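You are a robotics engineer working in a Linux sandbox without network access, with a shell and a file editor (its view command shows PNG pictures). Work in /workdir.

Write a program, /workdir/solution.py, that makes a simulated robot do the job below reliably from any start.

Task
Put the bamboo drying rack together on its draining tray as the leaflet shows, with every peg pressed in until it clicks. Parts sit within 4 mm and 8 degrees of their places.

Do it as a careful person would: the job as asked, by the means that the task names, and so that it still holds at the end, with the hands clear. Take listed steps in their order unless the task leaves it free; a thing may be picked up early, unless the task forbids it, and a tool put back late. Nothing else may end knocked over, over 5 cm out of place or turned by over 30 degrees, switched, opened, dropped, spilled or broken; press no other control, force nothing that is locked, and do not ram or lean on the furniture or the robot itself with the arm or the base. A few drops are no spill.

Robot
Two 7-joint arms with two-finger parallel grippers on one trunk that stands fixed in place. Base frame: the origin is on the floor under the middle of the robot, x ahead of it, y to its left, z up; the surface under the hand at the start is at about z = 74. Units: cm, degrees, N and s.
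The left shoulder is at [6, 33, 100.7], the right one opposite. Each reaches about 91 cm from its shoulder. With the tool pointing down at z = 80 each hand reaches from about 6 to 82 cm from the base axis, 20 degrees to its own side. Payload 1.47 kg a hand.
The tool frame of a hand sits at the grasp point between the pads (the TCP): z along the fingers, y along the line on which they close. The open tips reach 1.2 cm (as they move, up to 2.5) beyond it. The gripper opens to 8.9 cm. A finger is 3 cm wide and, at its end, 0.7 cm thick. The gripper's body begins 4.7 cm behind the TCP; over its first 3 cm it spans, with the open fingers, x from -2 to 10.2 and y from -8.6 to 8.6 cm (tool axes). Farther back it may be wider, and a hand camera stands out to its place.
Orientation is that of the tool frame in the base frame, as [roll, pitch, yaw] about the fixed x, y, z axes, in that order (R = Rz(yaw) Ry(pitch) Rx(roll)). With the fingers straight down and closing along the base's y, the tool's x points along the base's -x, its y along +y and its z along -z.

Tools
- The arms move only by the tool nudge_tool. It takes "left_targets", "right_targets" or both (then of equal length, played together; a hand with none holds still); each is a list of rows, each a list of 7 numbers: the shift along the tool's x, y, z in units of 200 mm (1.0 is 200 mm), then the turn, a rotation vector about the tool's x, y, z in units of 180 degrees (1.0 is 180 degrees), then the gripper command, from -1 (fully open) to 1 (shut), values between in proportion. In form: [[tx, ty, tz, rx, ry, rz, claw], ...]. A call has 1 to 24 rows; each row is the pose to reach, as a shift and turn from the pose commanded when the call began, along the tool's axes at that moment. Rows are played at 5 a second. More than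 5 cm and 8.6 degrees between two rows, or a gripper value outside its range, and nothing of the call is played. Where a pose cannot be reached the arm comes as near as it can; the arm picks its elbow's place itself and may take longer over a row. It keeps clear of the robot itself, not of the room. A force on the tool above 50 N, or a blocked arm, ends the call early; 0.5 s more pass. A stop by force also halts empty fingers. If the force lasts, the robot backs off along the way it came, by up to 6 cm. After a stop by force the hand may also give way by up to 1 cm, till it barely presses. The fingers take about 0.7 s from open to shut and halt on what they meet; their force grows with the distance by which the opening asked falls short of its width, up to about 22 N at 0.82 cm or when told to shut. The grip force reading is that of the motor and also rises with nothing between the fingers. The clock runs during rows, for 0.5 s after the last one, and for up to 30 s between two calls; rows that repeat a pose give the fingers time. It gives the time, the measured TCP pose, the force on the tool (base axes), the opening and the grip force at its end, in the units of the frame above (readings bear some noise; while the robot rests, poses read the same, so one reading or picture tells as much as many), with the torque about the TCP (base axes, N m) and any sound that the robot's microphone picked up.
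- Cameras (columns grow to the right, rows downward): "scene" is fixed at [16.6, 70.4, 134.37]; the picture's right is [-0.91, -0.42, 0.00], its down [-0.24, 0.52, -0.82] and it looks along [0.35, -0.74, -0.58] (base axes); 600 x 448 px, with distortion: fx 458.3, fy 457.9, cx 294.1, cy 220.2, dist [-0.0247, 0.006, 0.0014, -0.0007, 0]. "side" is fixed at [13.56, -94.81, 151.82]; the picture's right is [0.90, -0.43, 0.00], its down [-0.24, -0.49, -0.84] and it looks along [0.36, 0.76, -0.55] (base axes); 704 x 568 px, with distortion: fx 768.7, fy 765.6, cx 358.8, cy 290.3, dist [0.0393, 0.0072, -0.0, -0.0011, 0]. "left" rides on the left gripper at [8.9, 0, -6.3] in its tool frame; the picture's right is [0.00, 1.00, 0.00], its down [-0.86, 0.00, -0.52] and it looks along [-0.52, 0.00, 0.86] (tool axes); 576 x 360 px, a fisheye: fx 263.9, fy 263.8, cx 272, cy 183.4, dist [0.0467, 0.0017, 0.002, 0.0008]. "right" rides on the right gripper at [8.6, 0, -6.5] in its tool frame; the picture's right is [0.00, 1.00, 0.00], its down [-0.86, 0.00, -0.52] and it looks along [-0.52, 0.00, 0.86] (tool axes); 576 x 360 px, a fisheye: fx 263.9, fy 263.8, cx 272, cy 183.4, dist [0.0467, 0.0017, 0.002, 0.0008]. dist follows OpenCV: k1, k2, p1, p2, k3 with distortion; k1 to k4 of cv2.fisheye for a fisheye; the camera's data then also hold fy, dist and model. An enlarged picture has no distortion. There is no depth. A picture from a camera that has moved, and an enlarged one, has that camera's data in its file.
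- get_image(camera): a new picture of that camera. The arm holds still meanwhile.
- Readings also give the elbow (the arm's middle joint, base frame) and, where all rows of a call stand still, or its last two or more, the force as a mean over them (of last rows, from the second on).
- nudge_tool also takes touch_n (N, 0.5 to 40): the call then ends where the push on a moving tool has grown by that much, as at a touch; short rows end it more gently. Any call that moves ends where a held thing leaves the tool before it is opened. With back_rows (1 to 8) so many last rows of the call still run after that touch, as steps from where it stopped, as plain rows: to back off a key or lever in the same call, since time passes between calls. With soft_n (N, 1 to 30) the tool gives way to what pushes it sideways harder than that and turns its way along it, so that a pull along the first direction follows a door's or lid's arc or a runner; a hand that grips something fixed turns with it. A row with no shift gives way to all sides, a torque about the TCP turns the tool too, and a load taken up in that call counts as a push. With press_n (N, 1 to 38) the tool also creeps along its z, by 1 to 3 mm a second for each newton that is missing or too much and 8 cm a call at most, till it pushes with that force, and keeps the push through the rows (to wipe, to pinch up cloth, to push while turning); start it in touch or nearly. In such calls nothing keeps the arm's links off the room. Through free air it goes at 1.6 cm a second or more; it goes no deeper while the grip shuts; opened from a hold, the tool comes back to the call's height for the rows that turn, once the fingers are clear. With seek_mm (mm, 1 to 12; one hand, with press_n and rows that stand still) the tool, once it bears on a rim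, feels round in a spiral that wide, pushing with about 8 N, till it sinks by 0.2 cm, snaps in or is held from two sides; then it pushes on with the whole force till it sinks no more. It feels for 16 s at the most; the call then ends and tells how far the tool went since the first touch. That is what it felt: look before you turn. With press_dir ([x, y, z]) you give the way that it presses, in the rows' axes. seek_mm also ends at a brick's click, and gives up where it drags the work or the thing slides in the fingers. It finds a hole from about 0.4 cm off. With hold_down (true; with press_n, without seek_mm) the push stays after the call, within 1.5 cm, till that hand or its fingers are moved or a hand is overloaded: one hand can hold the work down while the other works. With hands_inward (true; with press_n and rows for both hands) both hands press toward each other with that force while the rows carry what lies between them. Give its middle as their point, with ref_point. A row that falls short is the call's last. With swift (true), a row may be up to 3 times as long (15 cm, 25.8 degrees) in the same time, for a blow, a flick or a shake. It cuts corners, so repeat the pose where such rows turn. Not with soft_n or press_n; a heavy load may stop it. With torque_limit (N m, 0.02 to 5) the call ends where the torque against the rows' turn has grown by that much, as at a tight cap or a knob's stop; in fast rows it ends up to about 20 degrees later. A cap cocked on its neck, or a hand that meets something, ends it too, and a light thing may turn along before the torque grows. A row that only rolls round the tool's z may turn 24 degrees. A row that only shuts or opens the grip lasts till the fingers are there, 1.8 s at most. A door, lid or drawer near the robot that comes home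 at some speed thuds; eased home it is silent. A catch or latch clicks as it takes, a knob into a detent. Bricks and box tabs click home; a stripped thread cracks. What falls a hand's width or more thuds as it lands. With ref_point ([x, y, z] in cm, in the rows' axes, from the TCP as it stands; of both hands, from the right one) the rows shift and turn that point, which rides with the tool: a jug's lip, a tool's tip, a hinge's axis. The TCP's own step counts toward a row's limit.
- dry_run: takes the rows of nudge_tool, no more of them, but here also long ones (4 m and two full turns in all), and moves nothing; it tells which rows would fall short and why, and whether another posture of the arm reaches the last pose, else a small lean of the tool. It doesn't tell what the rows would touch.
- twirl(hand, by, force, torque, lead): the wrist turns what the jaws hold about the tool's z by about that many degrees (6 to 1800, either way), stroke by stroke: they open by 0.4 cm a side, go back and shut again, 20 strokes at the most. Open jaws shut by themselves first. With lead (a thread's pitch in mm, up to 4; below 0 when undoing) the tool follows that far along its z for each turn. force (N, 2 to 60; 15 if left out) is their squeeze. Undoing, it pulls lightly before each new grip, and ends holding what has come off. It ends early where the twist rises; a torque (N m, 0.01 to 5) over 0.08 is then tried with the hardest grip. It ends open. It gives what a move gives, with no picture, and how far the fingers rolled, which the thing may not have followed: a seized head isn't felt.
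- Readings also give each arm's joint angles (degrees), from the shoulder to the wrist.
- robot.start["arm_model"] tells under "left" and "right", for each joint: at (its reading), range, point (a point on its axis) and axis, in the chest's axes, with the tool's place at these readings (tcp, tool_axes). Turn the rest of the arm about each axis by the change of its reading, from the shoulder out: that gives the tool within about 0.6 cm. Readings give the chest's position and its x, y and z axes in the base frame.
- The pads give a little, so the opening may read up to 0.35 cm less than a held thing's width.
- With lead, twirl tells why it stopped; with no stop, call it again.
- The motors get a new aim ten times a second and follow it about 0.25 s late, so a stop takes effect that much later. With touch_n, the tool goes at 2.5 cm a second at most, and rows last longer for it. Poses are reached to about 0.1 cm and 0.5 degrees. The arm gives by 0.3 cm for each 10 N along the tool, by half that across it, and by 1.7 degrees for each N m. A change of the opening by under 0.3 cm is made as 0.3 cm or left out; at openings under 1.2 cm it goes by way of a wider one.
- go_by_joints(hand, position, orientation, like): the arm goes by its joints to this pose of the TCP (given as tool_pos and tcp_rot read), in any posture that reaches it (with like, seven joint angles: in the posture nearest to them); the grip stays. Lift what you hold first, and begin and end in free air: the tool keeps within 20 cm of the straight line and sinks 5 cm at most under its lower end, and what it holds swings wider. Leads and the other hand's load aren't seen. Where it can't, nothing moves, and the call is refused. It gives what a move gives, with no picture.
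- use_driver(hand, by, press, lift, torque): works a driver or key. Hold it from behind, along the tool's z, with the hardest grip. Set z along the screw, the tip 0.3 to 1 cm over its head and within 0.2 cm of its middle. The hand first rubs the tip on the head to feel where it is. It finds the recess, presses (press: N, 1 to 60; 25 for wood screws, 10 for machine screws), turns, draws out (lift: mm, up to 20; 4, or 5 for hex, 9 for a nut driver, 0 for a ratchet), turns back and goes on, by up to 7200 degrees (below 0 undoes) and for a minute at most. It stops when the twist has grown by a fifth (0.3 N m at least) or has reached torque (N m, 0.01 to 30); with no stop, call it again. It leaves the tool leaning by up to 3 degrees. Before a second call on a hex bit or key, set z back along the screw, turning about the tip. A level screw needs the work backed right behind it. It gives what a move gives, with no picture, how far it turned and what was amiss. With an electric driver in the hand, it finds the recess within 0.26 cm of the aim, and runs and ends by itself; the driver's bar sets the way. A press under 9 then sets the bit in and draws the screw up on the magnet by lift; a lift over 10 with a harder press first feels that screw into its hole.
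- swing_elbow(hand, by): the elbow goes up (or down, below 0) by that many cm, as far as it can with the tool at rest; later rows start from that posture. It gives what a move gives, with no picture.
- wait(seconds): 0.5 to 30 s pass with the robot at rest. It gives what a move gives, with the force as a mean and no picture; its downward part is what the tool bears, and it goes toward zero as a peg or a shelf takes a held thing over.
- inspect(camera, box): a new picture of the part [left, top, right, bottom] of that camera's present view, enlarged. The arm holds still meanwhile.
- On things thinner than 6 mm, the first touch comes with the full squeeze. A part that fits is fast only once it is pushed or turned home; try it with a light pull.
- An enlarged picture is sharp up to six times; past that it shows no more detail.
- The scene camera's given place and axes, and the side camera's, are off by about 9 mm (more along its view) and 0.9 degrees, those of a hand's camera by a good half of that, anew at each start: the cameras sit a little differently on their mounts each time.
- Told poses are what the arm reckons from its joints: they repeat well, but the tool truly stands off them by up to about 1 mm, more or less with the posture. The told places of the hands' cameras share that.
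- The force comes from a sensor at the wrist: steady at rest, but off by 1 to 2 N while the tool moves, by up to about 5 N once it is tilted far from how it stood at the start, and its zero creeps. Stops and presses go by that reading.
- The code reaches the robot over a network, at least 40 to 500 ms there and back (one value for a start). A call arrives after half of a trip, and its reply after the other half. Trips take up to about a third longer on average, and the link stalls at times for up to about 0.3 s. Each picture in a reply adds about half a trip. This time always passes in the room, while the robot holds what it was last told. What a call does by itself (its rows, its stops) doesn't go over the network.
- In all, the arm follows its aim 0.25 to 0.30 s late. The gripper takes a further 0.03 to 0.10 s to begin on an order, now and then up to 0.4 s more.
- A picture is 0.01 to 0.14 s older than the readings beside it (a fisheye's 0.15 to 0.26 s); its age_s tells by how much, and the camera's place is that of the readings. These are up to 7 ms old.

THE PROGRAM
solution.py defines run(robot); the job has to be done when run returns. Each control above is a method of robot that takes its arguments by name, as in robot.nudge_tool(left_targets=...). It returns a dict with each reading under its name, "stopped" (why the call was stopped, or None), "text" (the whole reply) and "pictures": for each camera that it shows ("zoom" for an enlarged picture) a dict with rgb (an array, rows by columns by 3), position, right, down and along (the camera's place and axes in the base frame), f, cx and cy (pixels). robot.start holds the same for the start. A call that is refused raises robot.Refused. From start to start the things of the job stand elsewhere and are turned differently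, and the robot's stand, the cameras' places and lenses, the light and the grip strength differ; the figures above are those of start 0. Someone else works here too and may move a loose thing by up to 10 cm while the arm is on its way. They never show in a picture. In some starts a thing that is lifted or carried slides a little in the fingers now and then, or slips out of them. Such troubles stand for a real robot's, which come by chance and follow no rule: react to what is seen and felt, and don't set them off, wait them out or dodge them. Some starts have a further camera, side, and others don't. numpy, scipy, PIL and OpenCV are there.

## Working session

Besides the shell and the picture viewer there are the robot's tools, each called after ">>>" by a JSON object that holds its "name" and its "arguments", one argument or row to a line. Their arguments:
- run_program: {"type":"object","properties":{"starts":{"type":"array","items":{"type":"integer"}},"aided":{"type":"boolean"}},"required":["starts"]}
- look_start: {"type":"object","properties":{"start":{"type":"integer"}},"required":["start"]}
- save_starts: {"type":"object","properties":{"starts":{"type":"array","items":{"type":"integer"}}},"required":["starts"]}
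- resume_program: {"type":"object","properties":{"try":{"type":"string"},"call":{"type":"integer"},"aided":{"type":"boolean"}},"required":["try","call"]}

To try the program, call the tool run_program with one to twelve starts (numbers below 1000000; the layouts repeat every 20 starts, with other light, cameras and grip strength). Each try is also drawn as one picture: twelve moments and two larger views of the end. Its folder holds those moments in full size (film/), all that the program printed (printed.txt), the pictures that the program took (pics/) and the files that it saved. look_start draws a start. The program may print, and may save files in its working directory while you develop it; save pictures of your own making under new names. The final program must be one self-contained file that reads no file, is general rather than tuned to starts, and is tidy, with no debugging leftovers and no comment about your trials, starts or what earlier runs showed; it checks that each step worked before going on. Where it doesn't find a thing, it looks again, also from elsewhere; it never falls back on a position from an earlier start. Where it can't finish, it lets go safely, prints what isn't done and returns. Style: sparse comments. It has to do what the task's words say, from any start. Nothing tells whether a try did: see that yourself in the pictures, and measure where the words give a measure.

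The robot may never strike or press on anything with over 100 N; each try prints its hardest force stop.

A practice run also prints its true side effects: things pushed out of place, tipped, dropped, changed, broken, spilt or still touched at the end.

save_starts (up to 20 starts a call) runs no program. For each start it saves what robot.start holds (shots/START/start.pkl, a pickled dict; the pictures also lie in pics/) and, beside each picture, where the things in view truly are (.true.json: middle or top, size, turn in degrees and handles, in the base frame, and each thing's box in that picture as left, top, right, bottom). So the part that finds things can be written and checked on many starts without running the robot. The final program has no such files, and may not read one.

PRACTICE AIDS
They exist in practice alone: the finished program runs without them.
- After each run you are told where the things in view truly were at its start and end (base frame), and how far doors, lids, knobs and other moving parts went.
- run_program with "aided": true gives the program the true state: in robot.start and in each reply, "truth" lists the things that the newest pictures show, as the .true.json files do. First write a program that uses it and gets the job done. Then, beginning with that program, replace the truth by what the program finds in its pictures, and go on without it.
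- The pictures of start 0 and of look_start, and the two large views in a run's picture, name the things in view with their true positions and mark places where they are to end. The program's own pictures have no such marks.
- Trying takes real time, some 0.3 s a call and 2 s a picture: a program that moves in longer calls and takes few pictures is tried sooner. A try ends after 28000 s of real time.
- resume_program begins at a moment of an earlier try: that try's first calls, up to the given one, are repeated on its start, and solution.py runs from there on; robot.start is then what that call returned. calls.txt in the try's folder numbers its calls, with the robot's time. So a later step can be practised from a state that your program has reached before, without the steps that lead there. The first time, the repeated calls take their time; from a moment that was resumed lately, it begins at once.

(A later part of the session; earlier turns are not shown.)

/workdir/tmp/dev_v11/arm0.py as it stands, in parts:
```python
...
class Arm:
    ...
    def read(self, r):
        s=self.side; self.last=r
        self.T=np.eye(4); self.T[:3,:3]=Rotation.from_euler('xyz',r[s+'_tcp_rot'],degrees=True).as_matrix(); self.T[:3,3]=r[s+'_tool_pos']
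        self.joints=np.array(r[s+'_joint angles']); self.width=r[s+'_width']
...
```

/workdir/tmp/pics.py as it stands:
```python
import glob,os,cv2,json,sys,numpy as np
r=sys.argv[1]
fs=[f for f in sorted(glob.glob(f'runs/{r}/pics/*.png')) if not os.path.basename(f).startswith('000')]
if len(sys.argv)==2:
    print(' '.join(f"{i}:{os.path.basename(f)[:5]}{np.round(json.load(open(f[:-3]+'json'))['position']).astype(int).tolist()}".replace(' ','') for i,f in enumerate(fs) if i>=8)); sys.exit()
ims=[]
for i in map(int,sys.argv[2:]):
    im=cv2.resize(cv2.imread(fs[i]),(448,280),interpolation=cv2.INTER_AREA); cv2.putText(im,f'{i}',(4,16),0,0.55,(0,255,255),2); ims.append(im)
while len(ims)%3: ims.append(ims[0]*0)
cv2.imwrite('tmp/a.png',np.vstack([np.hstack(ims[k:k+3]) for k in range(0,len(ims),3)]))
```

View /workdir/runs/040_start650355/film.png

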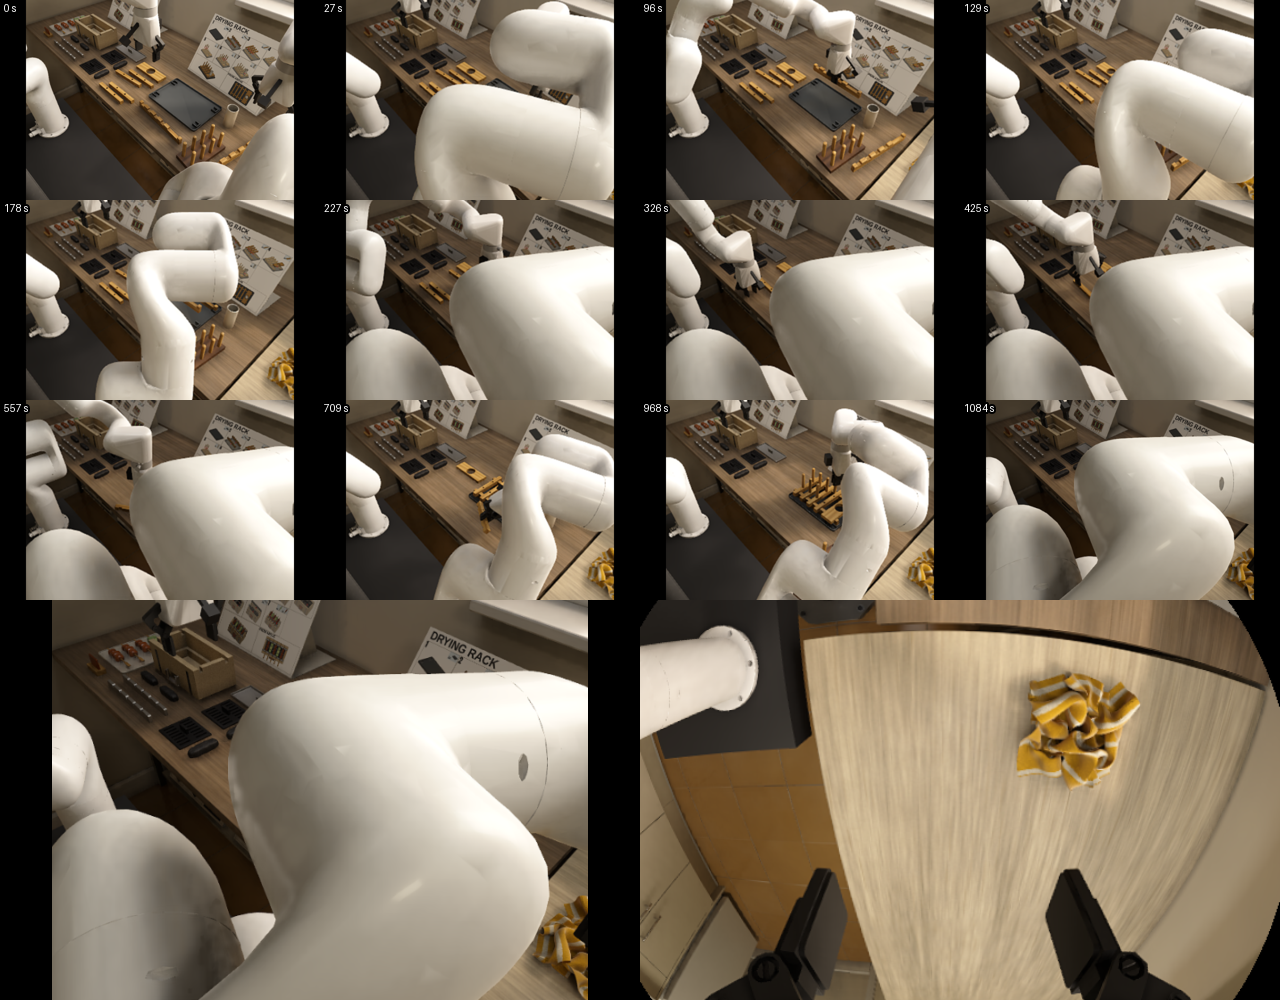

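```bash
cd /workdir; for r in 650355 761476 94786 327091 105848 438112; do echo "== $r"; python tmp/pics.py 040_start$r; done
```

```text
== 650355
8:031_l[39,-3,92] 9:035_l[38,-3,84] 10:038_l[61,-2,92] 11:045_l[61,-2,96] 12:049_r[59,-27,92] 13:053_r[59,-27,84] 14:058_r[58,-24,99] 15:061_r[47,-19,99] 16:065_r[50,-32,99] 17:067_r[54,-19,99] 18:070_r[59,-26,92] 19:073_r[60,-26,84] 20:076_r[49,-2,92] 21:085_r[49,-2,96] 22:093_l[46,46,91] 23:096_l[46,46,83] 24:099_l[65,17,89] 25:108_l[65,17,94] 26:110_l[51,23,91] 27:114_l[51,23,83] 28:116_l[64,13,89] 29:125_l[64,13,94] 30:128_l[38,20,91] 31:131_l[38,20,83] 32:133_l[65,8,89] 33:142_l[65,8,94] 34:144_l[34,25,91] 35:151_l[41,33,99] 36:153_l[32,40,99] 37:157_l[32,26,99] 38:159_l[38,39,99] 39:161_l[43,39,91] 40:164_l[43,39,83] 41:169_l[51,28,99] 42:171_l[42,36,99] 43:174_l[40,23,99] 44:177_l[48,34,99] 45:180_l[40,18,91] 46:183_l[40,18,83] 47:187_l[45,14,99] 48:189_l[39,24,99] 49:193_l[34,12,99] 50:195_l[45,20,99] 51:198_l[42,6,91] 52:201_l[42,6,83] 53:205_l[42,14,99] 54:207_l[36,24,99] 55:211_l[30,13,99] 56:213_l[42,21,99] 57:216_l[43,7,91] 58:219_l[43,7,83] 59:221_l[25,3,87] 60:223_r[55,-3,93] 61:234_l[44,7,92] 62:237_l[44,7,92] 63:240_l[44,7,84] 64:247_l[42,14,99] 65:249_l[37,24,99] 66:252_l[30,12,99] 67:254_l[42,20,99] 68:257_l[38,14,91] 69:260_l[38,14,83] 70:262_l[32,3,87] 71:264_r[53,1,92] 72:273_r[48,5,86] 73:275_r[61,4,90] 74:281_r[59,4,95] 75:284_l[58,24,91] 76:287_l[58,24,83] 77:290_l[64,-2,89] 78:296_l[64,-2,93] 79:299_r[50,-15,99] 80:302_r[52,-16,92] 81:304_r[59,23,97] 82:317_r[44,-16,98] 83:320_r[45,-16,91] 84:322_r[51,24,96] 85:335_r[51,-22,98] 86:338_r[53,-23,91] 87:340_r[60,20,96] 88:352_r[50,-19,97] 89:356_r[50,-19,89] 90:358_r[60,10,94] 91:373_r[43,-21,98] 92:376_r[44,-22,91] 93:378_r[65,6,96] 94:391_r[49,-23,97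] 95:394_r[50,-23,89] 96:396_r[60,6,94] 97:407_r[41,-22,97] 98:410_r[41,-22,89] 99:413_r[65,0,94] 100:424_r[42,-16,97] 101:427_r[42,-16,89] 102:429_r[59,0,95] 103:440_r[65,-21,98] 104:443_r[65,-21,90] 105:446_r[63,-7,96] 106:452_r[63,-7,98] 107:455_l[62,3,99] 108:457_l[56,14,99] 109:460_l[50,2,99] 110:462_l[62,10,99]
== 761476
8:029_l[42,-1,92] 9:033_l[42,-1,84] 10:036_l[61,-2,92] 11:043_l[61,-2,96] 12:046_l[34,-5,92] 13:050_l[34,-5,84] 14:054_l[49,15,92] 15:062_l[49,15,96] 16:065_l[36,25,91] 17:068_l[37,25,83] 18:071_l[64,17,89] 19:078_l[64,17,93] 20:080_l[48,24,91] 21:084_l[48,24,83] 22:086_l[64,12,89] 23:093_l[64,12,93] 24:095_l[55,23,91] 25:102_l[62,32,99] 26:105_l[53,38,99] 27:108_l[53,25,99] 28:111_l[59,37,99] 29:113_l[50,25,91] 30:117_l[50,25,83] 31:119_l[64,8,89] 32:126_l[64,8,94] 33:128_l[41,23,91] 34:132_l[41,23,83] 35:134_l[64,4,89] 36:141_l[64,4,94] 37:143_l[75,37,91] 38:146_l[75,37,83] 39:150_l[64,-3,89] 40:159_l[64,-3,93] 41:164_r[46,-19,99] 42:167_r[49,-21,92] 43:169_r[58,22,97] 44:184_r[48,-25,98] 45:188_r[49,-26,90] 46:190_r[51,24,96] 47:285_r[51,24,96] 48:299_r[53,-22,98] 49:303_r[54,-23,90] 50:305_r[60,20,96] 51:317_r[47,-21,97] 52:321_r[47,-21,89] 53:323_r[49,20,94] 54:337_r[43,-24,98] 55:341_r[44,-25,91] 56:343_r[65,6,96] 57:355_r[53,-30,97] 58:358_r[53,-30,89] 59:361_r[60,5,94] 60:372_r[43,-20,97] 61:375_r[43,-20,89] 62:377_r[66,-1,94] 63:390_r[41,-24,97] 64:393_r[41,-24,89] 65:395_r[60,-1,94] 66:406_r[68,-22,98] 67:410_r[68,-22,90] 68:412_r[63,-7,96] 69:418_r[63,-7,98] 70:421_l[61,3,99] 71:423_l[56,13,99] 72:427_l[50,2,99] 73:429_l[62,9,99]
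== 94786
8:029_l[46,9,92] 9:033_l[46,9,84] 10:037_l[67,-6,92] 11:045_l[66,-6,96] 12:048_l[42,10,99] 13:050_l[38,21,99] 14:054_l[31,10,99] 15:057_l[43,17,99] 16:060_l[37,6,92] 17:063_l[37,6,84] 18:067_l[54,10,92] 19:075_l[54,10,96] 20:078_l[47,19,91] 21:082_l[47,19,83] 22:084_l[69,12,89] 23:091_l[69,12,94] 24:093_l[53,20,91] 25:097_l[53,20,83] 26:099_l[69,7,89] 27:106_l[69,8,94] 28:108_l[58,20,91] 29:112_l[59,20,83] 30:114_l[69,3,89] 31:121_l[69,3,94] 32:123_l[42,38,91] 33:127_l[42,38,83] 34:129_l[69,-1,89] 35:136_l[69,-1,94] 36:138_l[69,22,91] 37:142_l[69,22,83] 38:144_l[67,-8,89] 39:153_l[67,-7,93] 40:156_r[54,-21,99] 41:160_r[56,-23,92] 42:162_r[68,13,97] 43:257_r[69,13,97] 44:270_r[56,-28,99] 45:273_r[57,-29,91] 46:276_r[57,19,96] 47:290_r[51,-28,98] 48:294_r[52,-29,91] 49:296_r[70,11,96] 50:308_r[53,-26,97] 51:312_r[53,-26,89] 52:314_r[65,3,94] 53:326_r[47,-28,98] 54:330_r[48,-29,91] 55:332_r[69,0,96] 56:344_r[49,-26,97] 57:347_r[49,-26,89] 58:350_r[65,-1,94] 59:365_r[44,-30,97] 60:368_r[44,-30,89] 61:370_r[72,0,95] 62:383_r[46,-25,97] 63:386_r[46,-25,89] 64:388_r[65,-6,94] 65:401_r[65,-29,98] 66:404_r[65,-29,90] 67:406_r[67,-13,95] 68:412_r[67,-13,98] 69:414_r[66,5,99] 70:417_r[55,6,99] 71:420_r[62,-5,99] 72:422_r[61,9,99]
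== 327091
8:033_l[49,8,94] 9:037_l[49,3,88] 10:040_l[76,6,96] 11:047_l[76,13,98] 12:050_l[57,-6,92] 13:054_l[57,-6,84] 14:056_l[64,-2,92] 15:066_l[64,-2,96] 16:070_l[63,44,91] 17:074_l[63,44,83] 18:076_l[79,17,89] 19:084_l[79,17,94] 20:086_l[72,39,91] 21:090_l[73,39,83] 22:092_l[77,13,89] 23:099_l[77,13,94] 24:101_l[56,35,93] 25:105_l[57,36,85] 26:107_l[77,8,91] 27:114_l[76,8,95] 28:116_l[51,28,93] 29:120_l[51,27,85] 30:122_l[77,4,91] 31:129_l[76,4,95] 32:131_l[86,33,93] 33:139_l[80,33,93] 34:141_l[82,33,99] 35:144_l[67,40,99] 36:147_l[72,26,99] 37:149_l[79,39,99] 38:152_l[70,28,93] 39:156_l[70,27,85] 40:158_l[76,-2,90] 41:165_l[74,-2,95] 42:167_l[61,-20,99] 43:170_l[61,-22,91] 44:173_l[77,11,96] 45:186_l[63,-17,99] 46:189_l[64,-20,92] 47:191_l[68,12,97] 48:204_l[52,-21,99] 49:207_l[52,-23,91] 50:210_l[80,9,96] 51:224_r[66,-20,99] 52:227_r[68,-21,92] 53:229_r[72,15,97] 54:242_r[59,-20,99] 55:245_r[63,-20,92] 56:247_r[77,10,98] 57:260_r[53,-21,99] 58:263_r[56,-21,92] 59:265_r[73,10,97] 60:278_r[55,-21,99] 61:281_r[58,-23,92] 62:283_r[77,4,97] 63:296_r[54,-20,98] 64:299_r[55,-21,90] 65:302_r[74,8,96] 66:314_r[82,-15,99] 67:317_r[83,-15,91] 68:319_r[77,1,97] 69:326_r[75,1,99] 70:328_r[72,8,99] 71:330_r[60,8,99] 72:333_r[67,-3,99] 73:336_r[66,11,99]
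== 105848
8:030_l[55,4,94] 9:034_l[56,0,88] 10:037_l[76,4,96] 11:044_l[76,11,98] 12:047_l[51,-12,92] 13:051_l[51,-12,84] 14:055_l[64,10,92] 15:062_l[64,10,96] 16:065_l[58,19,91] 17:068_l[58,19,83] 18:071_l[77,12,89] 19:081_l[77,12,94] 20:083_l[67,34,93] 21:087_l[67,35,85] 22:089_l[77,7,91] 23:096_l[76,7,95] 24:098_l[50,22,93] 25:102_l[50,20,85] 26:104_l[77,3,91] 27:111_l[76,3,95] 28:113_l[72,22,93] 29:117_l[72,21,85] 30:119_l[76,-2,91] 31:126_l[74,-1,95] 32:128_l[84,26,94] 33:136_l[78,26,94] 34:139_l[76,26,94] 35:142_l[77,23,86] 36:144_l[74,-8,92] 37:151_l[71,-7,96] 38:156_r[60,-22,99] 39:159_r[64,-25,92] 40:161_r[76,13,98] 41:174_r[77,-19,99] 42:178_r[80,-20,92] 43:180_r[71,16,97] 44:193_r[76,-23,99] 45:196_r[80,-23,92] 46:198_r[77,9,98] 47:215_r[73,-21,99] 48:219_r[76,-21,92] 49:221_r[73,8,97] 50:234_r[74,-25,99] 51:237_r[77,-26,92] 52:239_r[78,6,97] 53:252_r[70,-26,98] 54:255_r[71,-27,90] 55:257_r[74,7,96] 56:270_r[70,-27,99] 57:273_r[73,-27,92] 58:275_r[79,-1,97] 59:288_r[67,-33,98] 60:291_r[67,-34,91] 61:293_r[74,-4,96] 62:306_r[84,-21,100] 63:309_r[87,-21,93] 64:311_r[74,-6,98] 65:317_r[71,-7,100] 66:320_r[72,2,99] 67:322_r[61,4,99] 68:325_r[67,-8,99] 69:327_r[67,6,99]
== 438112
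8:030_l[45,6,93] 9:034_l[45,4,85] 10:037_l[71,5,94] 11:044_l[71,7,98] 12:047_l[48,-1,92] 13:051_l[48,-1,84] 14:055_l[59,15,92] 15:065_l[59,14,96] 16:069_l[42,15,91] 17:073_l[42,16,83] 18:075_l[74,17,89] 19:082_l[74,17,93] 20:084_l[65,44,91] 21:088_l[65,44,83] 22:090_l[74,12,89] 23:100_l[74,12,93] 24:102_l[49,23,91] 25:106_l[49,23,83] 26:108_l[74,8,89] 27:115_l[74,8,94] 28:117_l[57,27,91] 29:121_l[57,27,83] 30:123_l[74,4,89] 31:130_l[74,4,94] 32:132_l[86,30,93] 33:140_l[80,30,93] 34:143_l[75,24,92] 35:146_l[76,22,85] 36:148_l[72,-3,90] 37:155_l[71,-3,95] 38:160_r[52,-17,99] 39:163_r[55,-20,92] 40:165_r[71,20,97] 41:179_r[52,-23,99] 42:183_r[54,-24,92] 43:185_r[65,21,97] 44:198_r[56,-20,99] 45:201_r[59,-22,92] 46:203_r[72,14,97] 47:216_r[55,-25,99] 48:219_r[57,-27,92] 49:222_r[67,12,97] 50:237_r[50,-17,99] 51:241_r[52,-19,92] 52:243_r[73,10,97] 53:255_r[50,-23,99] 54:259_r[51,-24,91] 55:261_r[69,9,96] 56:273_r[61,-23,99] 57:277_r[63,-26,92] 58:279_r[73,3,97] 59:291_r[61,-30,98] 60:295_r[62,-31,91] 61:297_r[68,0,96] 62:309_r[74,-22,98] 63:312_r[74,-22,90] 64:315_r[63,6,95] 65:321_r[63,6,98] 66:323_r[71,10,99] 67:325_r[55,8,99] 68:329_r[62,-3,99] 69:331_r[61,10,99]
```

```bash
cd /workdir; python tmp/pics.py 040_start650355 12 13 14 18 19 34 35 40 41 46 47 52 53 58 59 60 61 63 64 69 71 && cp tmp/a.png tmp/b1.png; python tmp/pics.py 040_start761476 24 25 29 46 47 48 && cp tmp/a.png tmp/b2.png;  python tmp/pics.py 040_start94786 11 12 16 42 43 44 && cp tmp/a.png tmp/b3.png; python tmp/pics.py 040_start327091 32 33 34 && cp tmp/a.png tmp/b4.png; python -c "
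import cv2,numpy as np
cv2.imwrite('tmp/b5.png',np.vstack([cv2.imread(f'tmp/b{i}.png') for i in (2,3,4)]))"
```

```text
(no output)
```

View /workdir/tmp/b1.png

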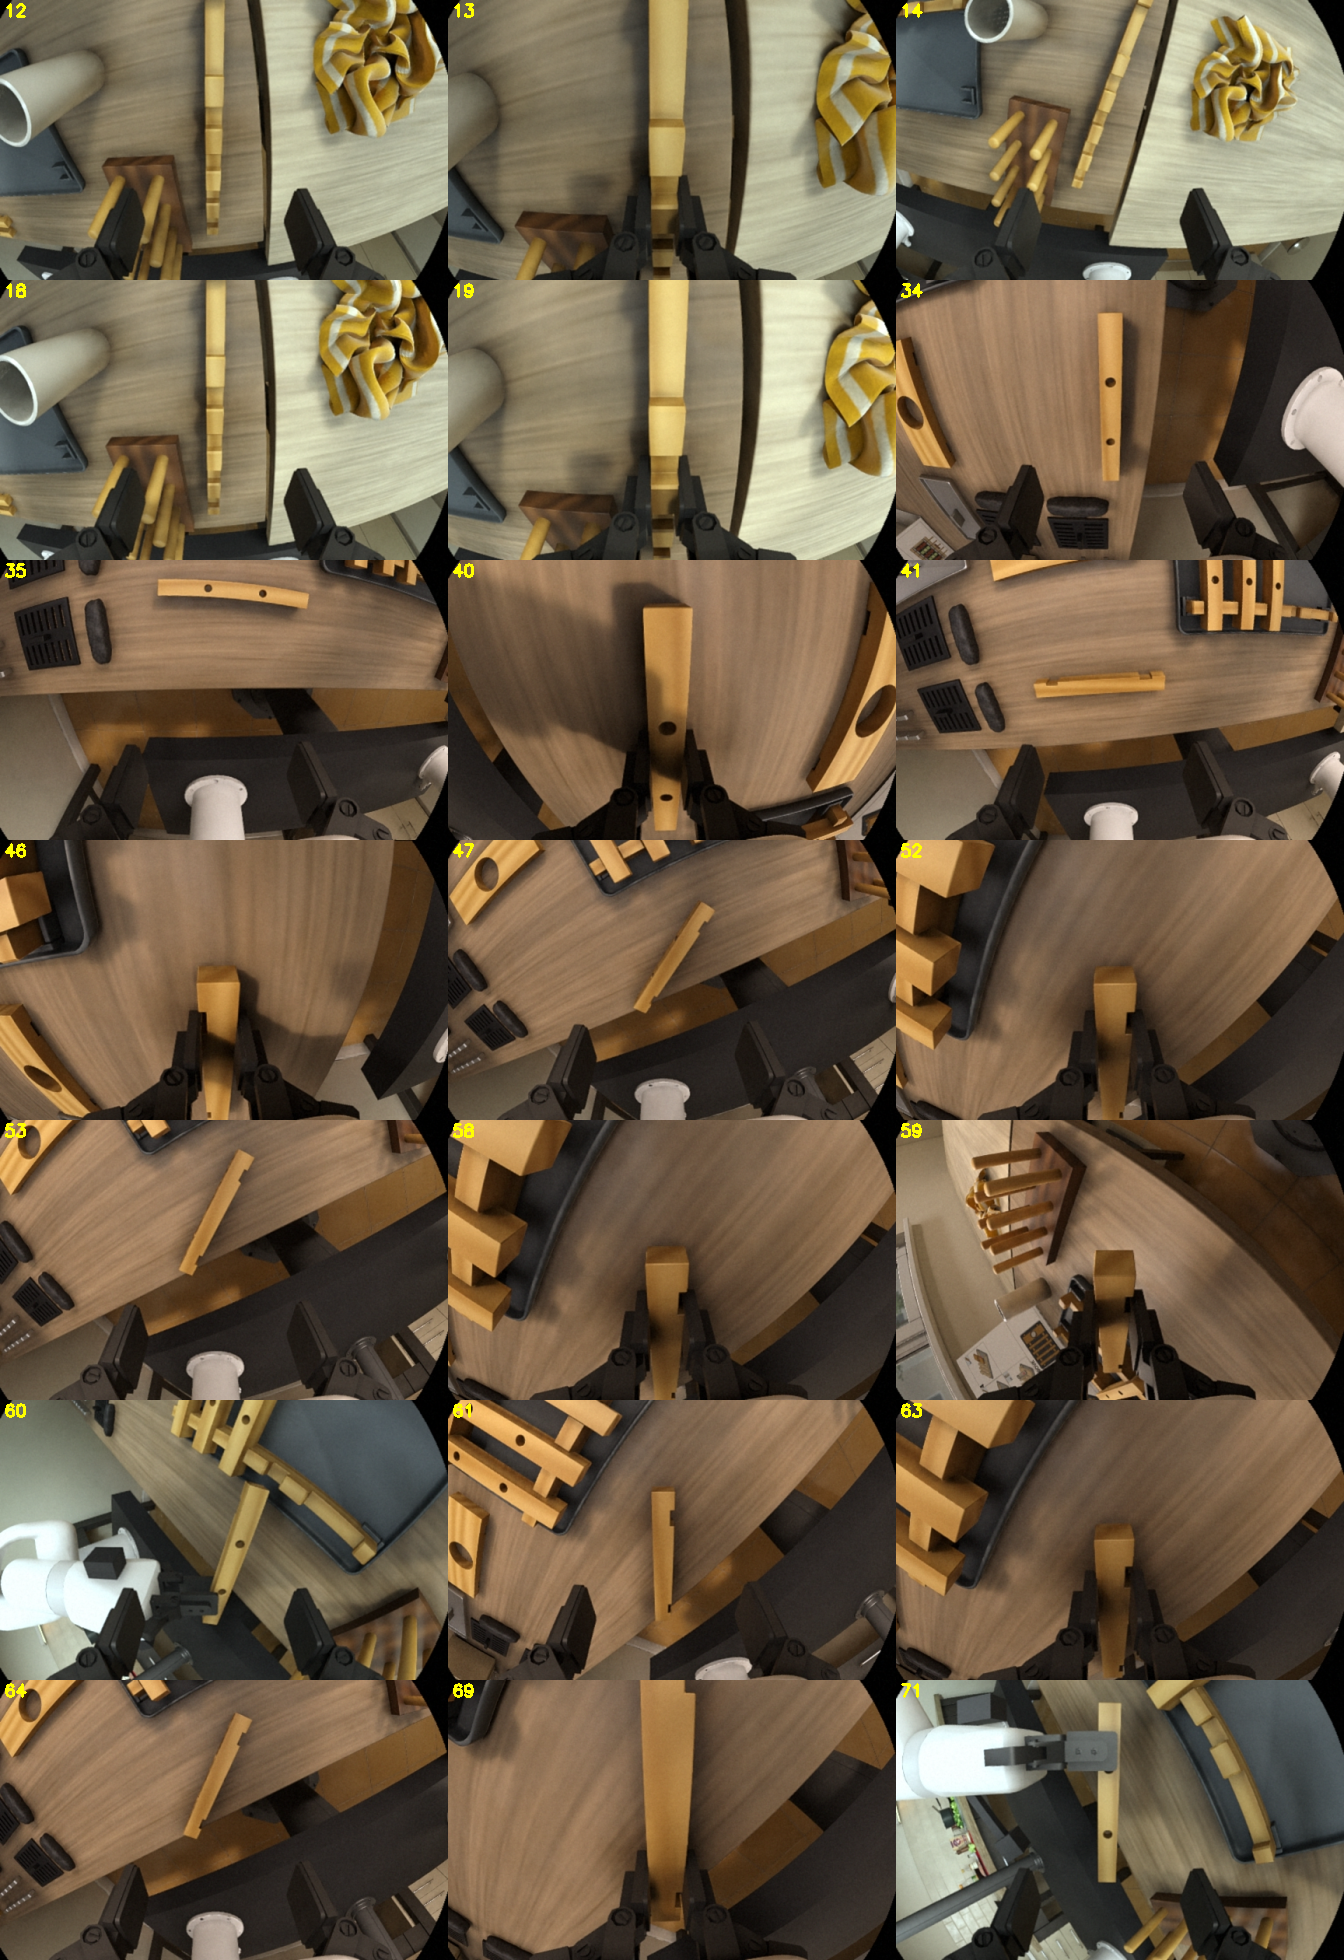

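View /workdir/tmp/b5.png

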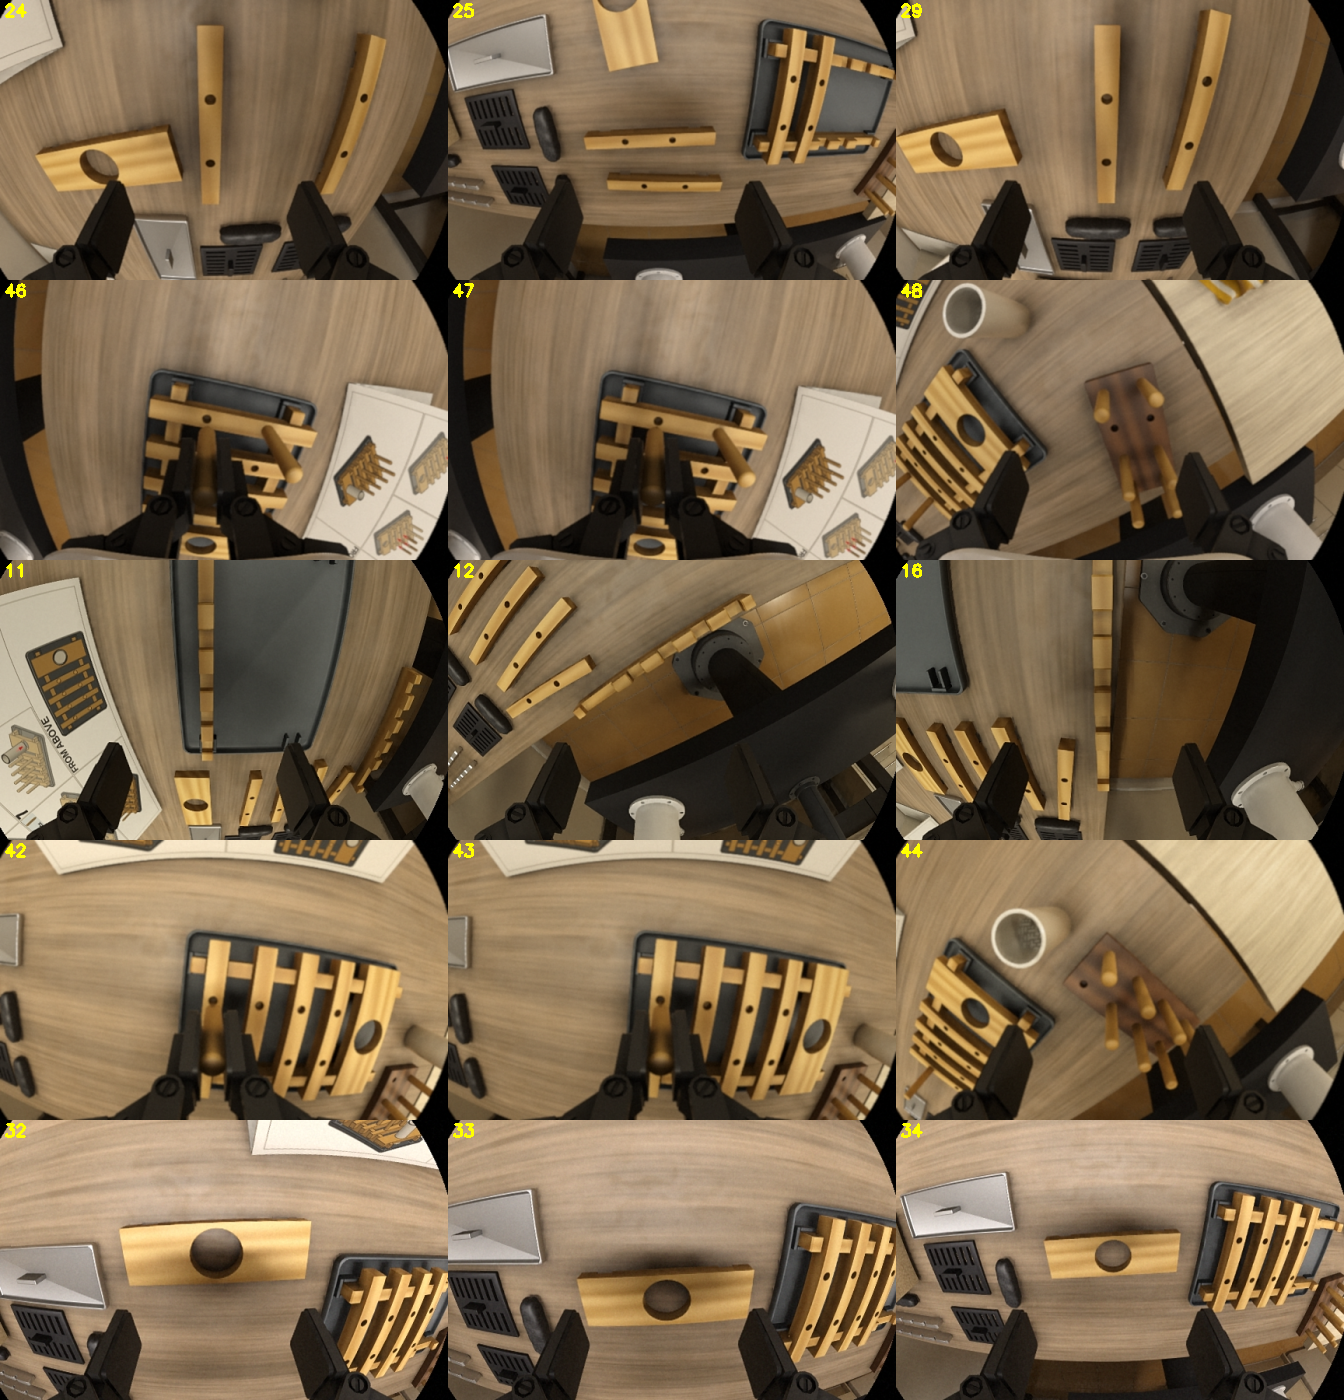

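```bash
cd /workdir; cat dev/z_debug.py; sed -n '140,250p' runs/040_start650355/calls.txt | tr '\n' ';'; echo; grep -l "hand_over\|handover" runs/*/log.txt | wc -l
```

```text
# ======== development logging (not part of the final program)
import pickle, time, traceback
_LOG = []; _LOOKS = []; _JOB = [None]; _TRUTH = [None]; _EVENTS = []
def _r(v, n=2): return np.round(np.asarray(v, float), n).tolist()
def _e(T): return _r(np.r_[T[:3, 3], rotvec_of(T)])
def say(*a): _LOG.append(' '.join(map(str, a)))
class _Robot:
    def __init__(self, robot): self.r = robot; self.start = robot.start; self.Refused = robot.Refused; self.n = 0
    def __getattr__(self, name):
        f = getattr(self.r, name)
        def call(**kw):
            try: reply = f(**kw)
            except self.Refused as e: say('REFUSED', name, e); raise
            self.n += 1
            side = 'left' if 'left_targets' in kw or kw.get('hand') == 'left' else 'right'
            if name == 'get_image':
                _TRUTH[0] = reply.get('truth')
                if reply.get('heard'): say('  HEARD', reply['heard'])
            else:
                o = {k: v for k, v in kw.items() if not k.endswith('targets') and k not in ('press_dir', 'like', 'position', 'orientation')}
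                keep = [l for l in reply['text'].split('\n') if not l.startswith(('left_', 'right_', 'time', 'chest', 'truth')) and 'joints allow' not in l]
                say(f"  #{self.n} t{reply['time']:.0f} {side[0]} {len(kw.get(side+'_targets', []))}r {o or ''} p{reply[side+'_tool_pos']} F{reply[side+'_ft_force']} w{reply[side+'_width']} g{reply[side+'_grip_force']:.0f} J{_r(reply[side+'_joint angles'],0)}", ' | '.join(keep)[:300])
            return reply
        return call
_NAMES = {RAIL: 'notched rail', SLAT: 'drilled slat', SHELF: 'cup shelf', CUP: 'chopstick cup', PEG: 'bamboo peg'}
def _true(thing):
    T = _TRUTH[0]
    if not T: return ''
    T = T['things'] if isinstance(T, dict) else T
    c = [t for t in T if t.get('name') == _NAMES.get(thing.shape) and 'centre' in t]
    if not c: return ''
    t = min(c, key=lambda t: np.linalg.norm(np.array(t['centre']) - thing.place))
    return f"TRUE-est{_r(np.array(t['centre']) - thing.place)} tilt{t.get('tilt')}"
_look = Arm.look
def _look2(self):
    v = _look(self); s = _JOB[0].scene
    _LOOKS.append(dict(side=self.side, pic=dict(v.lens), tool=v.tool, width=self.width, error=self.camera.error.copy(), gains=self.camera.gains, n=self.robot.n, truth=_TRUTH[0],
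                       things=[(t.shape.name, t.pose.copy(), t in s.seated) for t in s.things if t is not None and t.shape.name != 'hand']))
    say(f'  #{self.robot.n} look {len(_LOOKS)-1}', 'miss', _r(self.pose[:3, 3] - self.aim[:3, 3]))
    return v
Arm.look = _look2
def _note(self, kind, *a):
    if kind in ('observe', 'held'):
        old, new, share, extra = a[:4]
        axes = extra if kind == 'held' else np.eye(3)
        say(f'   {kind} {old.shape.name} at {_r(new.place)} d{_r(np.r_[(new.place-old.place)@axes, rotvec_of(new.pose@inv(old.pose))@axes])} s{share:.2f}' + (f'/{extra}' if kind == 'observe' else ''), *a[4:], _true(new))
    else: say('  ', kind, *[_e(x) if isinstance(x, np.ndarray) and x.shape == (4, 4) else _r(x) if isinstance(x, (float, np.floating, np.ndarray)) else x for x in a])
Scene.note = _note
def _wrap(name, before=None, after=None):
    f = getattr(Job, name)
    def g(self, *a, **k):
        if before: say(before(self, *a, **k))
        try: out = f(self, *a, **k)
        except Trouble as t:
            if not hasattr(t, 'said'): t.said = 1; say(f'TROUBLE in {name}: {t}'); _EVENTS.append(f'#{self.robot.n} {_SLOT[0]}: {str(t)[4:]}')
            raise
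        if after: say(after(self, out))
        return out
    setattr(Job, name, g)
_SLOT = ['']
def _plan(thing, h):
    return f" plan {h.arm.side} {thing.shape.name} {_r(thing.place,1)} face{h.grasp.face} c{h.cost:.1f} tips{_r(apply(h.grasp.tool,(0,0,2.4)),1)} (%.1f %d ln%d) o{h.opening:.1f}" % (*h.arm.reach(h.tool), angle_between(h.tool[:3, 2], -UP))
def _fill(j, s): _SLOT[0] = s.name; return f'== {s.name}'
_wrap('fill', _fill)
_wrap('check_rack', lambda j: '== CHECK'); _wrap('take', lambda j, t, h: _plan(t, h)); _wrap('place'); _wrap('travel'); _wrap('choose'); _wrap('pick'); _wrap('hand_over', lambda j, *a: ' HANDOVER'); _wrap('set_down', lambda j, *a: ' SET DOWN'); _wrap('press_top', lambda j, *a: ' PRESS TOP')
_wrap('drag', lambda j, t, h, by: f' DRAG by {_r(by,1)}' + _plan(t, h), lambda j, o: ' DRAGGED')
_wrap('seek', lambda j, s, t: f' SEEK {s.name} {_r(t,1)}')
_wrap('survey', None, lambda j, o: 'SURVEY ' + '; '.join(f'{t.shape.name} {_r(t.place[:2])} {yaw_of(t.pose):.0f}' for t in j.scene.things) + ' cams ' + str([(_e(a.camera.error), _r(a.camera.gains)) for a in j.arms]))
_init = Job.__init__
def _init2(self, robot): _JOB[0] = self; _init(self, robot)
Job.__init__ = _init2
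_run = run
def run(robot):
    t0 = time.time()
    try: _run(_Robot(robot))
    except Exception: say(traceback.format_exc()); print(traceback.format_exc()[-400:])
    open('log.txt', 'w').write('\n'.join(_LOG) + '\n')
    for l in _LOOKS: l['pic']['rgb'] = cv2.imencode('.png', np.asarray(l['pic']['rgb']))[1]
    pickle.dump(_LOOKS, open('looks.pkl', 'wb'))
    print(f"real {time.time()-t0:.0f}s", len(_EVENTS), "troubles")

140 375.6 s nudge_tool;141 375.9 s get_image;142 380.1 s nudge_tool;143 384.0 s nudge_tool;144 384.2 s get_image;145 389.6 s nudge_tool;146 389.8 s get_image;147 424.9 s nudge_tool;148 425.2 s get_image;149 430.1 s nudge_tool;150 431.5 s nudge_tool;151 431.8 s get_image;152 435.3 s nudge_tool;153 436.9 s nudge_tool;154 439.1 s nudge_tool;155 439.3 s get_image;156 443.8 s nudge_tool;157 444.1 s get_image;158 448.0 s nudge_tool;159 451.6 s nudge_tool;160 451.8 s get_image;161 457.3 s nudge_tool;162 457.6 s get_image;163 491.2 s nudge_tool;164 491.5 s get_image;165 496.6 s nudge_tool;166 497.9 s nudge_tool;167 498.2 s get_image;168 501.4 s nudge_tool;169 502.9 s nudge_tool;170 505.2 s nudge_tool;171 505.4 s get_image;172 509.6 s nudge_tool;173 509.9 s get_image;174 513.9 s nudge_tool;175 517.4 s nudge_tool;176 517.7 s get_image;177 523.1 s nudge_tool;178 523.3 s get_image;179 557.0 s nudge_tool;180 557.2 s get_image;181 562.3 s nudge_tool;182 563.8 s nudge_tool;183 564.1 s get_image;184 570.1 s nudge_tool;185 570.4 s get_image;186 576.5 s nudge_tool;187 576.8 s get_image;188 582.0 s nudge_tool;189 583.2 s nudge_tool;190 584.7 s nudge_tool;191 588.5 s nudge_tool;192 593.5 s nudge_tool;193 595.8 s nudge_tool;194 597.2 s nudge_tool;195 598.6 s nudge_tool;196 600.2 s nudge_tool;197 600.4 s get_image;198 602.8 s nudge_tool;199 604.4 s nudge_tool;200 604.6 s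 get_image;201 609.9 s nudge_tool;202 611.3 s nudge_tool;203 611.5 s get_image;204 615.0 s nudge_tool;205 616.4 s nudge_tool;206 618.0 s nudge_tool;207 619.3 s nudge_tool;208 621.3 s nudge_tool;209 621.6 s get_image;210 625.8 s nudge_tool;211 626.0 s get_image;212 630.0 s nudge_tool;213 633.5 s nudge_tool;214 633.8 s get_image;215 639.1 s nudge_tool;216 639.4 s get_image;217 672.9 s nudge_tool;218 673.1 s get_image;219 677.9 s nudge_tool;220 679.4 s nudge_tool;221 679.7 s get_image;222 686.5 s nudge_tool;223 686.7 s get_image;224 690.8 s nudge_tool;225 691.1 s get_image;226 696.2 s nudge_tool;227 697.6 s nudge_tool;228 699.0 s nudge_tool;229 700.4 s nudge_tool;230 701.9 s nudge_tool;231 705.2 s nudge_tool;232 708.9 s go_by_joints;233 709.2 s get_image;234 713.4 s nudge_tool;235 713.6 s get_image;236 716.0 s nudge_tool;237 720.4 s nudge_tool;238 721.8 s nudge_tool;239 723.2 s nudge_tool;240 724.7 s nudge_tool;241 725.0 s get_image;242 730.3 s nudge_tool;243 733.4 s nudge_tool;244 733.6 s get_image;245 738.1 s nudge_tool;246 740.5 s nudge_tool;247 740.7 s get_image;248 746.6 s nudge_tool;249 746.8 s get_image;250 750.9 s nudge_tool;
0
```

```bash
cd /workdir; grep -l "HANDOVER" runs/*/log.txt | wc -l; python - <<'EOF'
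import glob,re
for f in sorted(glob.glob('runs/*/log.txt')):
    L=open(f).read().split('\n')
    for i,l in enumerate(L):
        if l.startswith(' HANDOVER'):
            j=max(k for k in range(i) if L[k].startswith(' plan'))
            if 'peg' in L[j] or 'cup' in L[j]: continue
            out='?'
            for k in range(i+1,len(L)):
                if L[k].startswith('TROUBLE'): out=L[k]; break
                if L[k].startswith(('==',' HANDOVER')): out='ok'; break
            print(f.split('/')[1], L[j][6:110], '->', out[:60])
EOF
```

```text
42
012_start109 left rail [51.4, -3.3, 75.6] face2 c10.0 tips[0.0, 0.0, 0.9] (14.3 -49 ln0) o2.9 -> ok
012_start109 right rail [48.4, -2.1, 81.2] face1 c2.2 tips[4.4, -0.2, 0.0] (32.1 -21 ln42) o5.2 -> TROUBLE in place: the part does not go in
012_start109 left rail [51.6, -2.7, 75.6] face2 c10.0 tips[0.0, 0.0, 0.9] (14.6 -50 ln0) o2.9 -> ok
012_start109 right rail [49.2, -1.7, 81.0] face1 c2.2 tips[4.4, -0.2, 0.0] (31.9 -12 ln45) o5.2 -> ?
014_start100 left rail [46.9, 3.4, 74.7] face1 c6.2 tips[-4.4, 0.4, -0.0] (25.0 -50 ln0) o4.7 -> ok
021_start302 left rail [54.6, 6.4, 76.3] face1 c8.2 tips[-4.4, 0.1, -0.0] (30.3 -66 ln27) o4.0 -> ok
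021_start302 left slat [37.0, 33.4, 74.9] face1 c6.2 tips[4.4, 0.5, -0.0] (40.2 68 ln0) o3.5 -> ok
021_start303 right rail [36.2, 3.3, 74.7] face1 c6.2 tips[4.4, 0.4, -0.0] (28.8 36 ln0) o4.7 -> ok
021_start303 right rail [43.4, -2.0, 74.7] face3 c6.2 tips[4.4, -0.4, 0.0] (26.0 63 ln0) o4.7 -> TROUBLE in travel: the part slipped out
021_start303 left rail [45.0, 2.5, 75.7] face3 c6.3 tips[4.4, -0.4, 0.0] (26.8 66 ln5) o4.7 -> ok
021_start304 right rail [48.5, 6.9, 74.7] face3 c6.2 tips[4.4, -0.4, 0.0] (16.8 55 ln0) o4.7 -> ok
021_start316 right rail [53.3, 6.6, 75.1] face1 c6.4 tips[4.4, 0.4, -0.0] (13.6 52 ln0) o4.7 -> ok
021_start319 left rail [50.3, -3.2, 75.8] face1 c6.2 tips[4.4, 0.4, -0.0] (10.4 -36 ln3) o4.7 -> TROUBLE in travel: the part slipped out
021_start319 left rail [50.2, -3.2, 75.7] face1 c6.2 tips[4.4, 0.4, -0.0] (10.5 -36 ln3) o4.7 -> ok
021_start319 left slat [55.0, 15.0, 77.1] face1 c6.6 tips[4.4, 0.5, -0.0] (25.6 -62 ln15) o3.5 -> ok
023_start402 right rail [39.8, 6.4, 74.7] face1 c6.2 tips[4.4, 0.4, -0.0] (23.2 55 ln0) o4.7 -> ok
023_start405 left rail [39.9, 8.3, 74.7] face1 c6.2 tips[4.4, 0.4, -0.0] (28.1 -53 ln0) o4.7 -> ok
023_start405 right rail [47.6, 7.0, 74.7] face1 c9.1 tips[4.4, -0.2, 0.0] (25.2 54 ln20) o4.7 -> ok
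024_start428 left slat [50.2, 27.6, 74.9] face1 c6.2 tips[4.4, 0.5, -0.0] (26.4 -67 ln0) o3.5 -> TROUBLE in travel: the arm did not get there
024_start428 right slat [58.7, 1.0, 74.9] face3 c10.3 tips[4.4, 0.2, -0.0] (18.6 68 ln28) o3.5 -> ok
030_start709 right rail [47.8, -5.7, 74.7] face3 c6.2 tips[4.4, -0.4, 0.0] (25.1 57 ln0) o4.7 -> TROUBLE in travel: the part slipped out
030_start709 right rail [51.7, -1.1, 74.7] face3 c6.9 tips[4.4, -0.4, 0.0] (19.1 60 ln0) o4.0 -> ok
032_start481217 right rail [41.5, -7.4, 74.7] face1 c6.2 tips[-4.4, 0.4, -0.0] (26.4 56 ln0) o4.7 -> ok
033_start802 right rail [40.1, 6.7, 74.7] face1 c6.2 tips[4.4, 0.4, -0.0] (22.8 55 ln0) o4.7 -> ok
033_start805 left rail [40.0, 8.1, 74.7] face1 c6.2 tips[4.4, 0.4, -0.0] (28.1 -57 ln0) o4.7 -> ok
033_start805 right rail [47.6, 6.6, 74.7] face1 c9.2 tips[4.4, -0.2, 0.0] (25.2 55 ln20) o4.7 -> ok
033_start811 right rail [50.2, 3.7, 74.7] face1 c6.2 tips[4.4, 0.4, -0.0] (17.9 51 ln0) o4.7 -> ok
033_start811 left slat [52.6, 33.9, 74.9] face1 c6.7 tips[-4.4, 0.3, -0.0] (25.2 -99 ln10) o3.5 -> ok
033_start818 right rail [50.6, -13.2, 74.7] face1 c6.2 tips[-4.4, 0.4, -0.0] (21.8 61 ln0) o4.7 -> ok
039_start3101 left slat [52.0, 25.5, 74.9] face3 c6.3 tips[4.4, -0.5, 0.0] (25.5 -82 ln0) o3.5 -> ok
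```

```bash
cd /workdir; python - <<'EOF'
import glob,re,collections
hist=collections.Counter(); long=[]
for f in sorted(glob.glob('runs/03[0-9]*/log.txt')):
    L=open(f).read().split('\n')
    name=None;n=0;start=0
    for i,l in enumerate(L+['==']):
        if l.startswith('=='):
            if name and 'peg' in name:
                hist[min(n,50)]+=1
                if n>12: long.append((f,start,name,n))
            name=l;n=0;start=i
        elif l.strip().startswith('short'): n+=1
print(sorted(hist.items())); print(*long,sep='\n')
EOF
```

```text
[(0, 21), (1, 224), (2, 40), (3, 4), (4, 12), (5, 6), (6, 2), (7, 2), (9, 1), (10, 1), (14, 1), (46, 1)]
('runs/032_start481217/log.txt', 743, '== near peg of slat 4', 14)
('runs/035_start906/log.txt', 296, '== far peg of slat 1', 46)
```

```bash
cd /workdir; sed -n '297,520p' runs/035_start906/log.txt | grep -v "^  #\|observe peg" | cut -c1-170 | head -80
```

```text
== far peg of slat 1
 plan right peg [47.3, -24.1, 79.2] face0 c0.8 tips[-0.4, 0.0, 1.1] (37.6 -30 ln19) o2.8
   observe cup at [58.97, -22.33, 79.0] d[0.04, -0.1, 0.0, 0.0, 0.0, 0.0] s1.00/35 
   turnabout peg 0.99 0
   observe cup at [58.94, -22.33, 79.0] d[-0.03, 0.0, 0.0, 0.0, -0.0, -0.0] s1.00/27 
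   held peg at [47.41, -24.22, 79.16] d[0.03, 0.02, 0.0, 0.02, -0.07, 0.01] s0.67 
   observe tray at [60.24, 1.2, 74.0] d[0.02, 0.04, 0.0, 0.0, -0.0, -0.07] s0.95/1025 0.07 
   held peg at [63.44, 11.72, 84.51] d[0.04, -0.0, 0.0, 0.0, -0.05, 0.0] s0.20 
   observe slat at [60.23, 11.81, 77.2] d[0.01, 0.02, 0.0, -0.0, -0.0, -0.13] s0.98/0 
   short 0.93 [0.0, 0.0] [0.03, -0.01]
   short 1.08 [0.18, 0.0] [0.18, 0.05]
   short 1.07 [0.0, 0.0] [-0.03, 0.04]
   short 1.08 [-0.18, -0.0] [-0.18, -0.02]
   short 1.07 [0.09, -0.16] [0.09, -0.2]
   short 1.08 [0.09, 0.16] [0.07, 0.12]
   short 1.07 [0.36, 0.0] [0.39, 0.02]
   short 1.09 [-0.09, -0.16] [-0.13, -0.19]
   short 1.06 [-0.09, 0.16] [-0.1, 0.15]
   short 1.06 [0.27, -0.16] [0.27, -0.12]
   short 1.02 [0.27, 0.16] [0.33, 0.08]
   short 1.07 [-0.27, -0.16] [-0.3, -0.08]
   short 1.05 [-0.27, 0.16] [-0.26, 0.12]
   short 1.07 [-0.36, -0.0] [-0.35, 0.04]
   short 1.08 [0.45, -0.16] [0.45, -0.2]
   short 1.08 [0.45, 0.16] [0.47, 0.22]
   short 1.07 [0.54, -0.0] [0.55, -0.01]
   short 1.08 [0.0, -0.31] [0.02, -0.3]
   short 1.06 [-0.0, 0.31] [-0.01, 0.25]
   short 1.08 [0.18, -0.31] [0.19, -0.27]
   short 1.07 [0.18, 0.31] [0.24, 0.3]
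   short 1.08 [-0.18, -0.31] [-0.19, -0.26]
   short 1.07 [-0.18, 0.31] [-0.19, 0.27]
   short 1.1 [-0.45, -0.16] [-0.41, -0.15]
   short 1.06 [-0.45, 0.16] [-0.49, 0.22]
   short 1.08 [0.36, -0.31] [0.31, -0.41]
   short 1.08 [0.36, 0.31] [0.4, 0.37]
   short 1.07 [-0.54, 0.0] [-0.5, -0.05]
   short 1.05 [0.63, -0.16] [0.62, -0.08]
   short 1.07 [0.63, 0.16] [0.66, 0.16]
   short 1.06 [0.72, -0.0] [0.68, -0.08]
   short 1.09 [-0.36, -0.31] [-0.34, -0.24]
   short 1.08 [-0.36, 0.31] [-0.33, 0.29]
   short 1.07 [0.54, -0.31] [0.45, -0.31]
   short 1.08 [0.54, 0.31] [0.59, 0.31]
   short 1.06 [-0.63, -0.16] [-0.69, -0.14]
   short 1.06 [-0.63, 0.16] [-0.62, 0.15]
   short 1.07 [0.09, -0.47] [0.15, -0.5]
   short 1.07 [0.09, 0.47] [0.04, 0.46]
   short 1.07 [-0.09, -0.47] [-0.03, -0.44]
   short 1.07 [-0.09, 0.47] [-0.12, 0.48]
   short 1.09 [0.27, -0.47] [0.27, -0.51]
   short 1.07 [0.27, 0.47] [0.25, 0.49]
   short 1.07 [0.81, -0.16] [0.85, -0.16]
   observe tray at [60.26, 1.23, 74.0] d[0.02, 0.04, 0.0, 0.0, 0.0, -0.01] s0.92/1017 0.03 
   held peg at [63.3, 11.83, 84.44] d[0.0, -0.0, 0.0, -0.0, -0.0, -0.0] s0.08 
   observe slat at [60.36, 11.9, 77.2] d[0.11, 0.07, 0.0, -0.0, -0.0, -0.07] s0.99/0 
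   short 1.06 [0.0, 0.0] [-0.03, -0.04]
   short 0.91 [0.18, -0.0] [0.23, -0.06]
   pressed True 0.78 [0.4, 1.0, 9.4] [0.02, -0.13]
   ended [0.17, -0.08] [0.3, -1.7, 1.1] 5.71
== near peg of slat 1
 plan right peg [47.5, -19.8, 79.2] face0 c0.2 tips[-0.2, 0.0, 1.1] (31.0 -57 ln9) o2.8
   observe cup at [58.94, -22.3, 79.0] d[-0.0, 0.04, 0.0, 0.0, -0.0, 0.0] s1.00/34 
   turnabout peg 0.99 0
   observe tray at [60.31, 1.22, 74.0] d[0.05, -0.01, -0.0, 0.0, -0.0, -0.06] s0.95/484 -0.03 
   observe cup at [58.91, -22.3, 79.0] d[-0.03, -0.01, 0.0, 0.0, -0.0, -0.0] s1.00/25 
   held peg at [47.41, -19.67, 79.15] d[-0.01, -0.04, -0.0, 0.01, -0.01, 0.0] s0.44 
   observe tray at [60.29, 1.28, 74.0] d[0.03, 0.05, 0.0, -0.0, 0.0, -0.15] s0.88/640 0.09 
   held peg at [57.28, 11.82, 84.44] d[-0.0, 0.02, -0.0, -0.0, -0.0, -0.0] s0.32 
   observe slat at [60.38, 11.89, 77.2] d[0.08, 0.01, -0.0, -0.0, 0.0, 0.09] s0.99/0 
   short 0.98 [0.0, 0.0] [0.08, 0.05]
   short 1.03 [0.18, 0.0] [0.13, -0.08]
   short 1.01 [-0.18, -0.0] [-0.13, 0.04]
   short 1.02 [0.09, -0.16] [0.03, -0.17]
```

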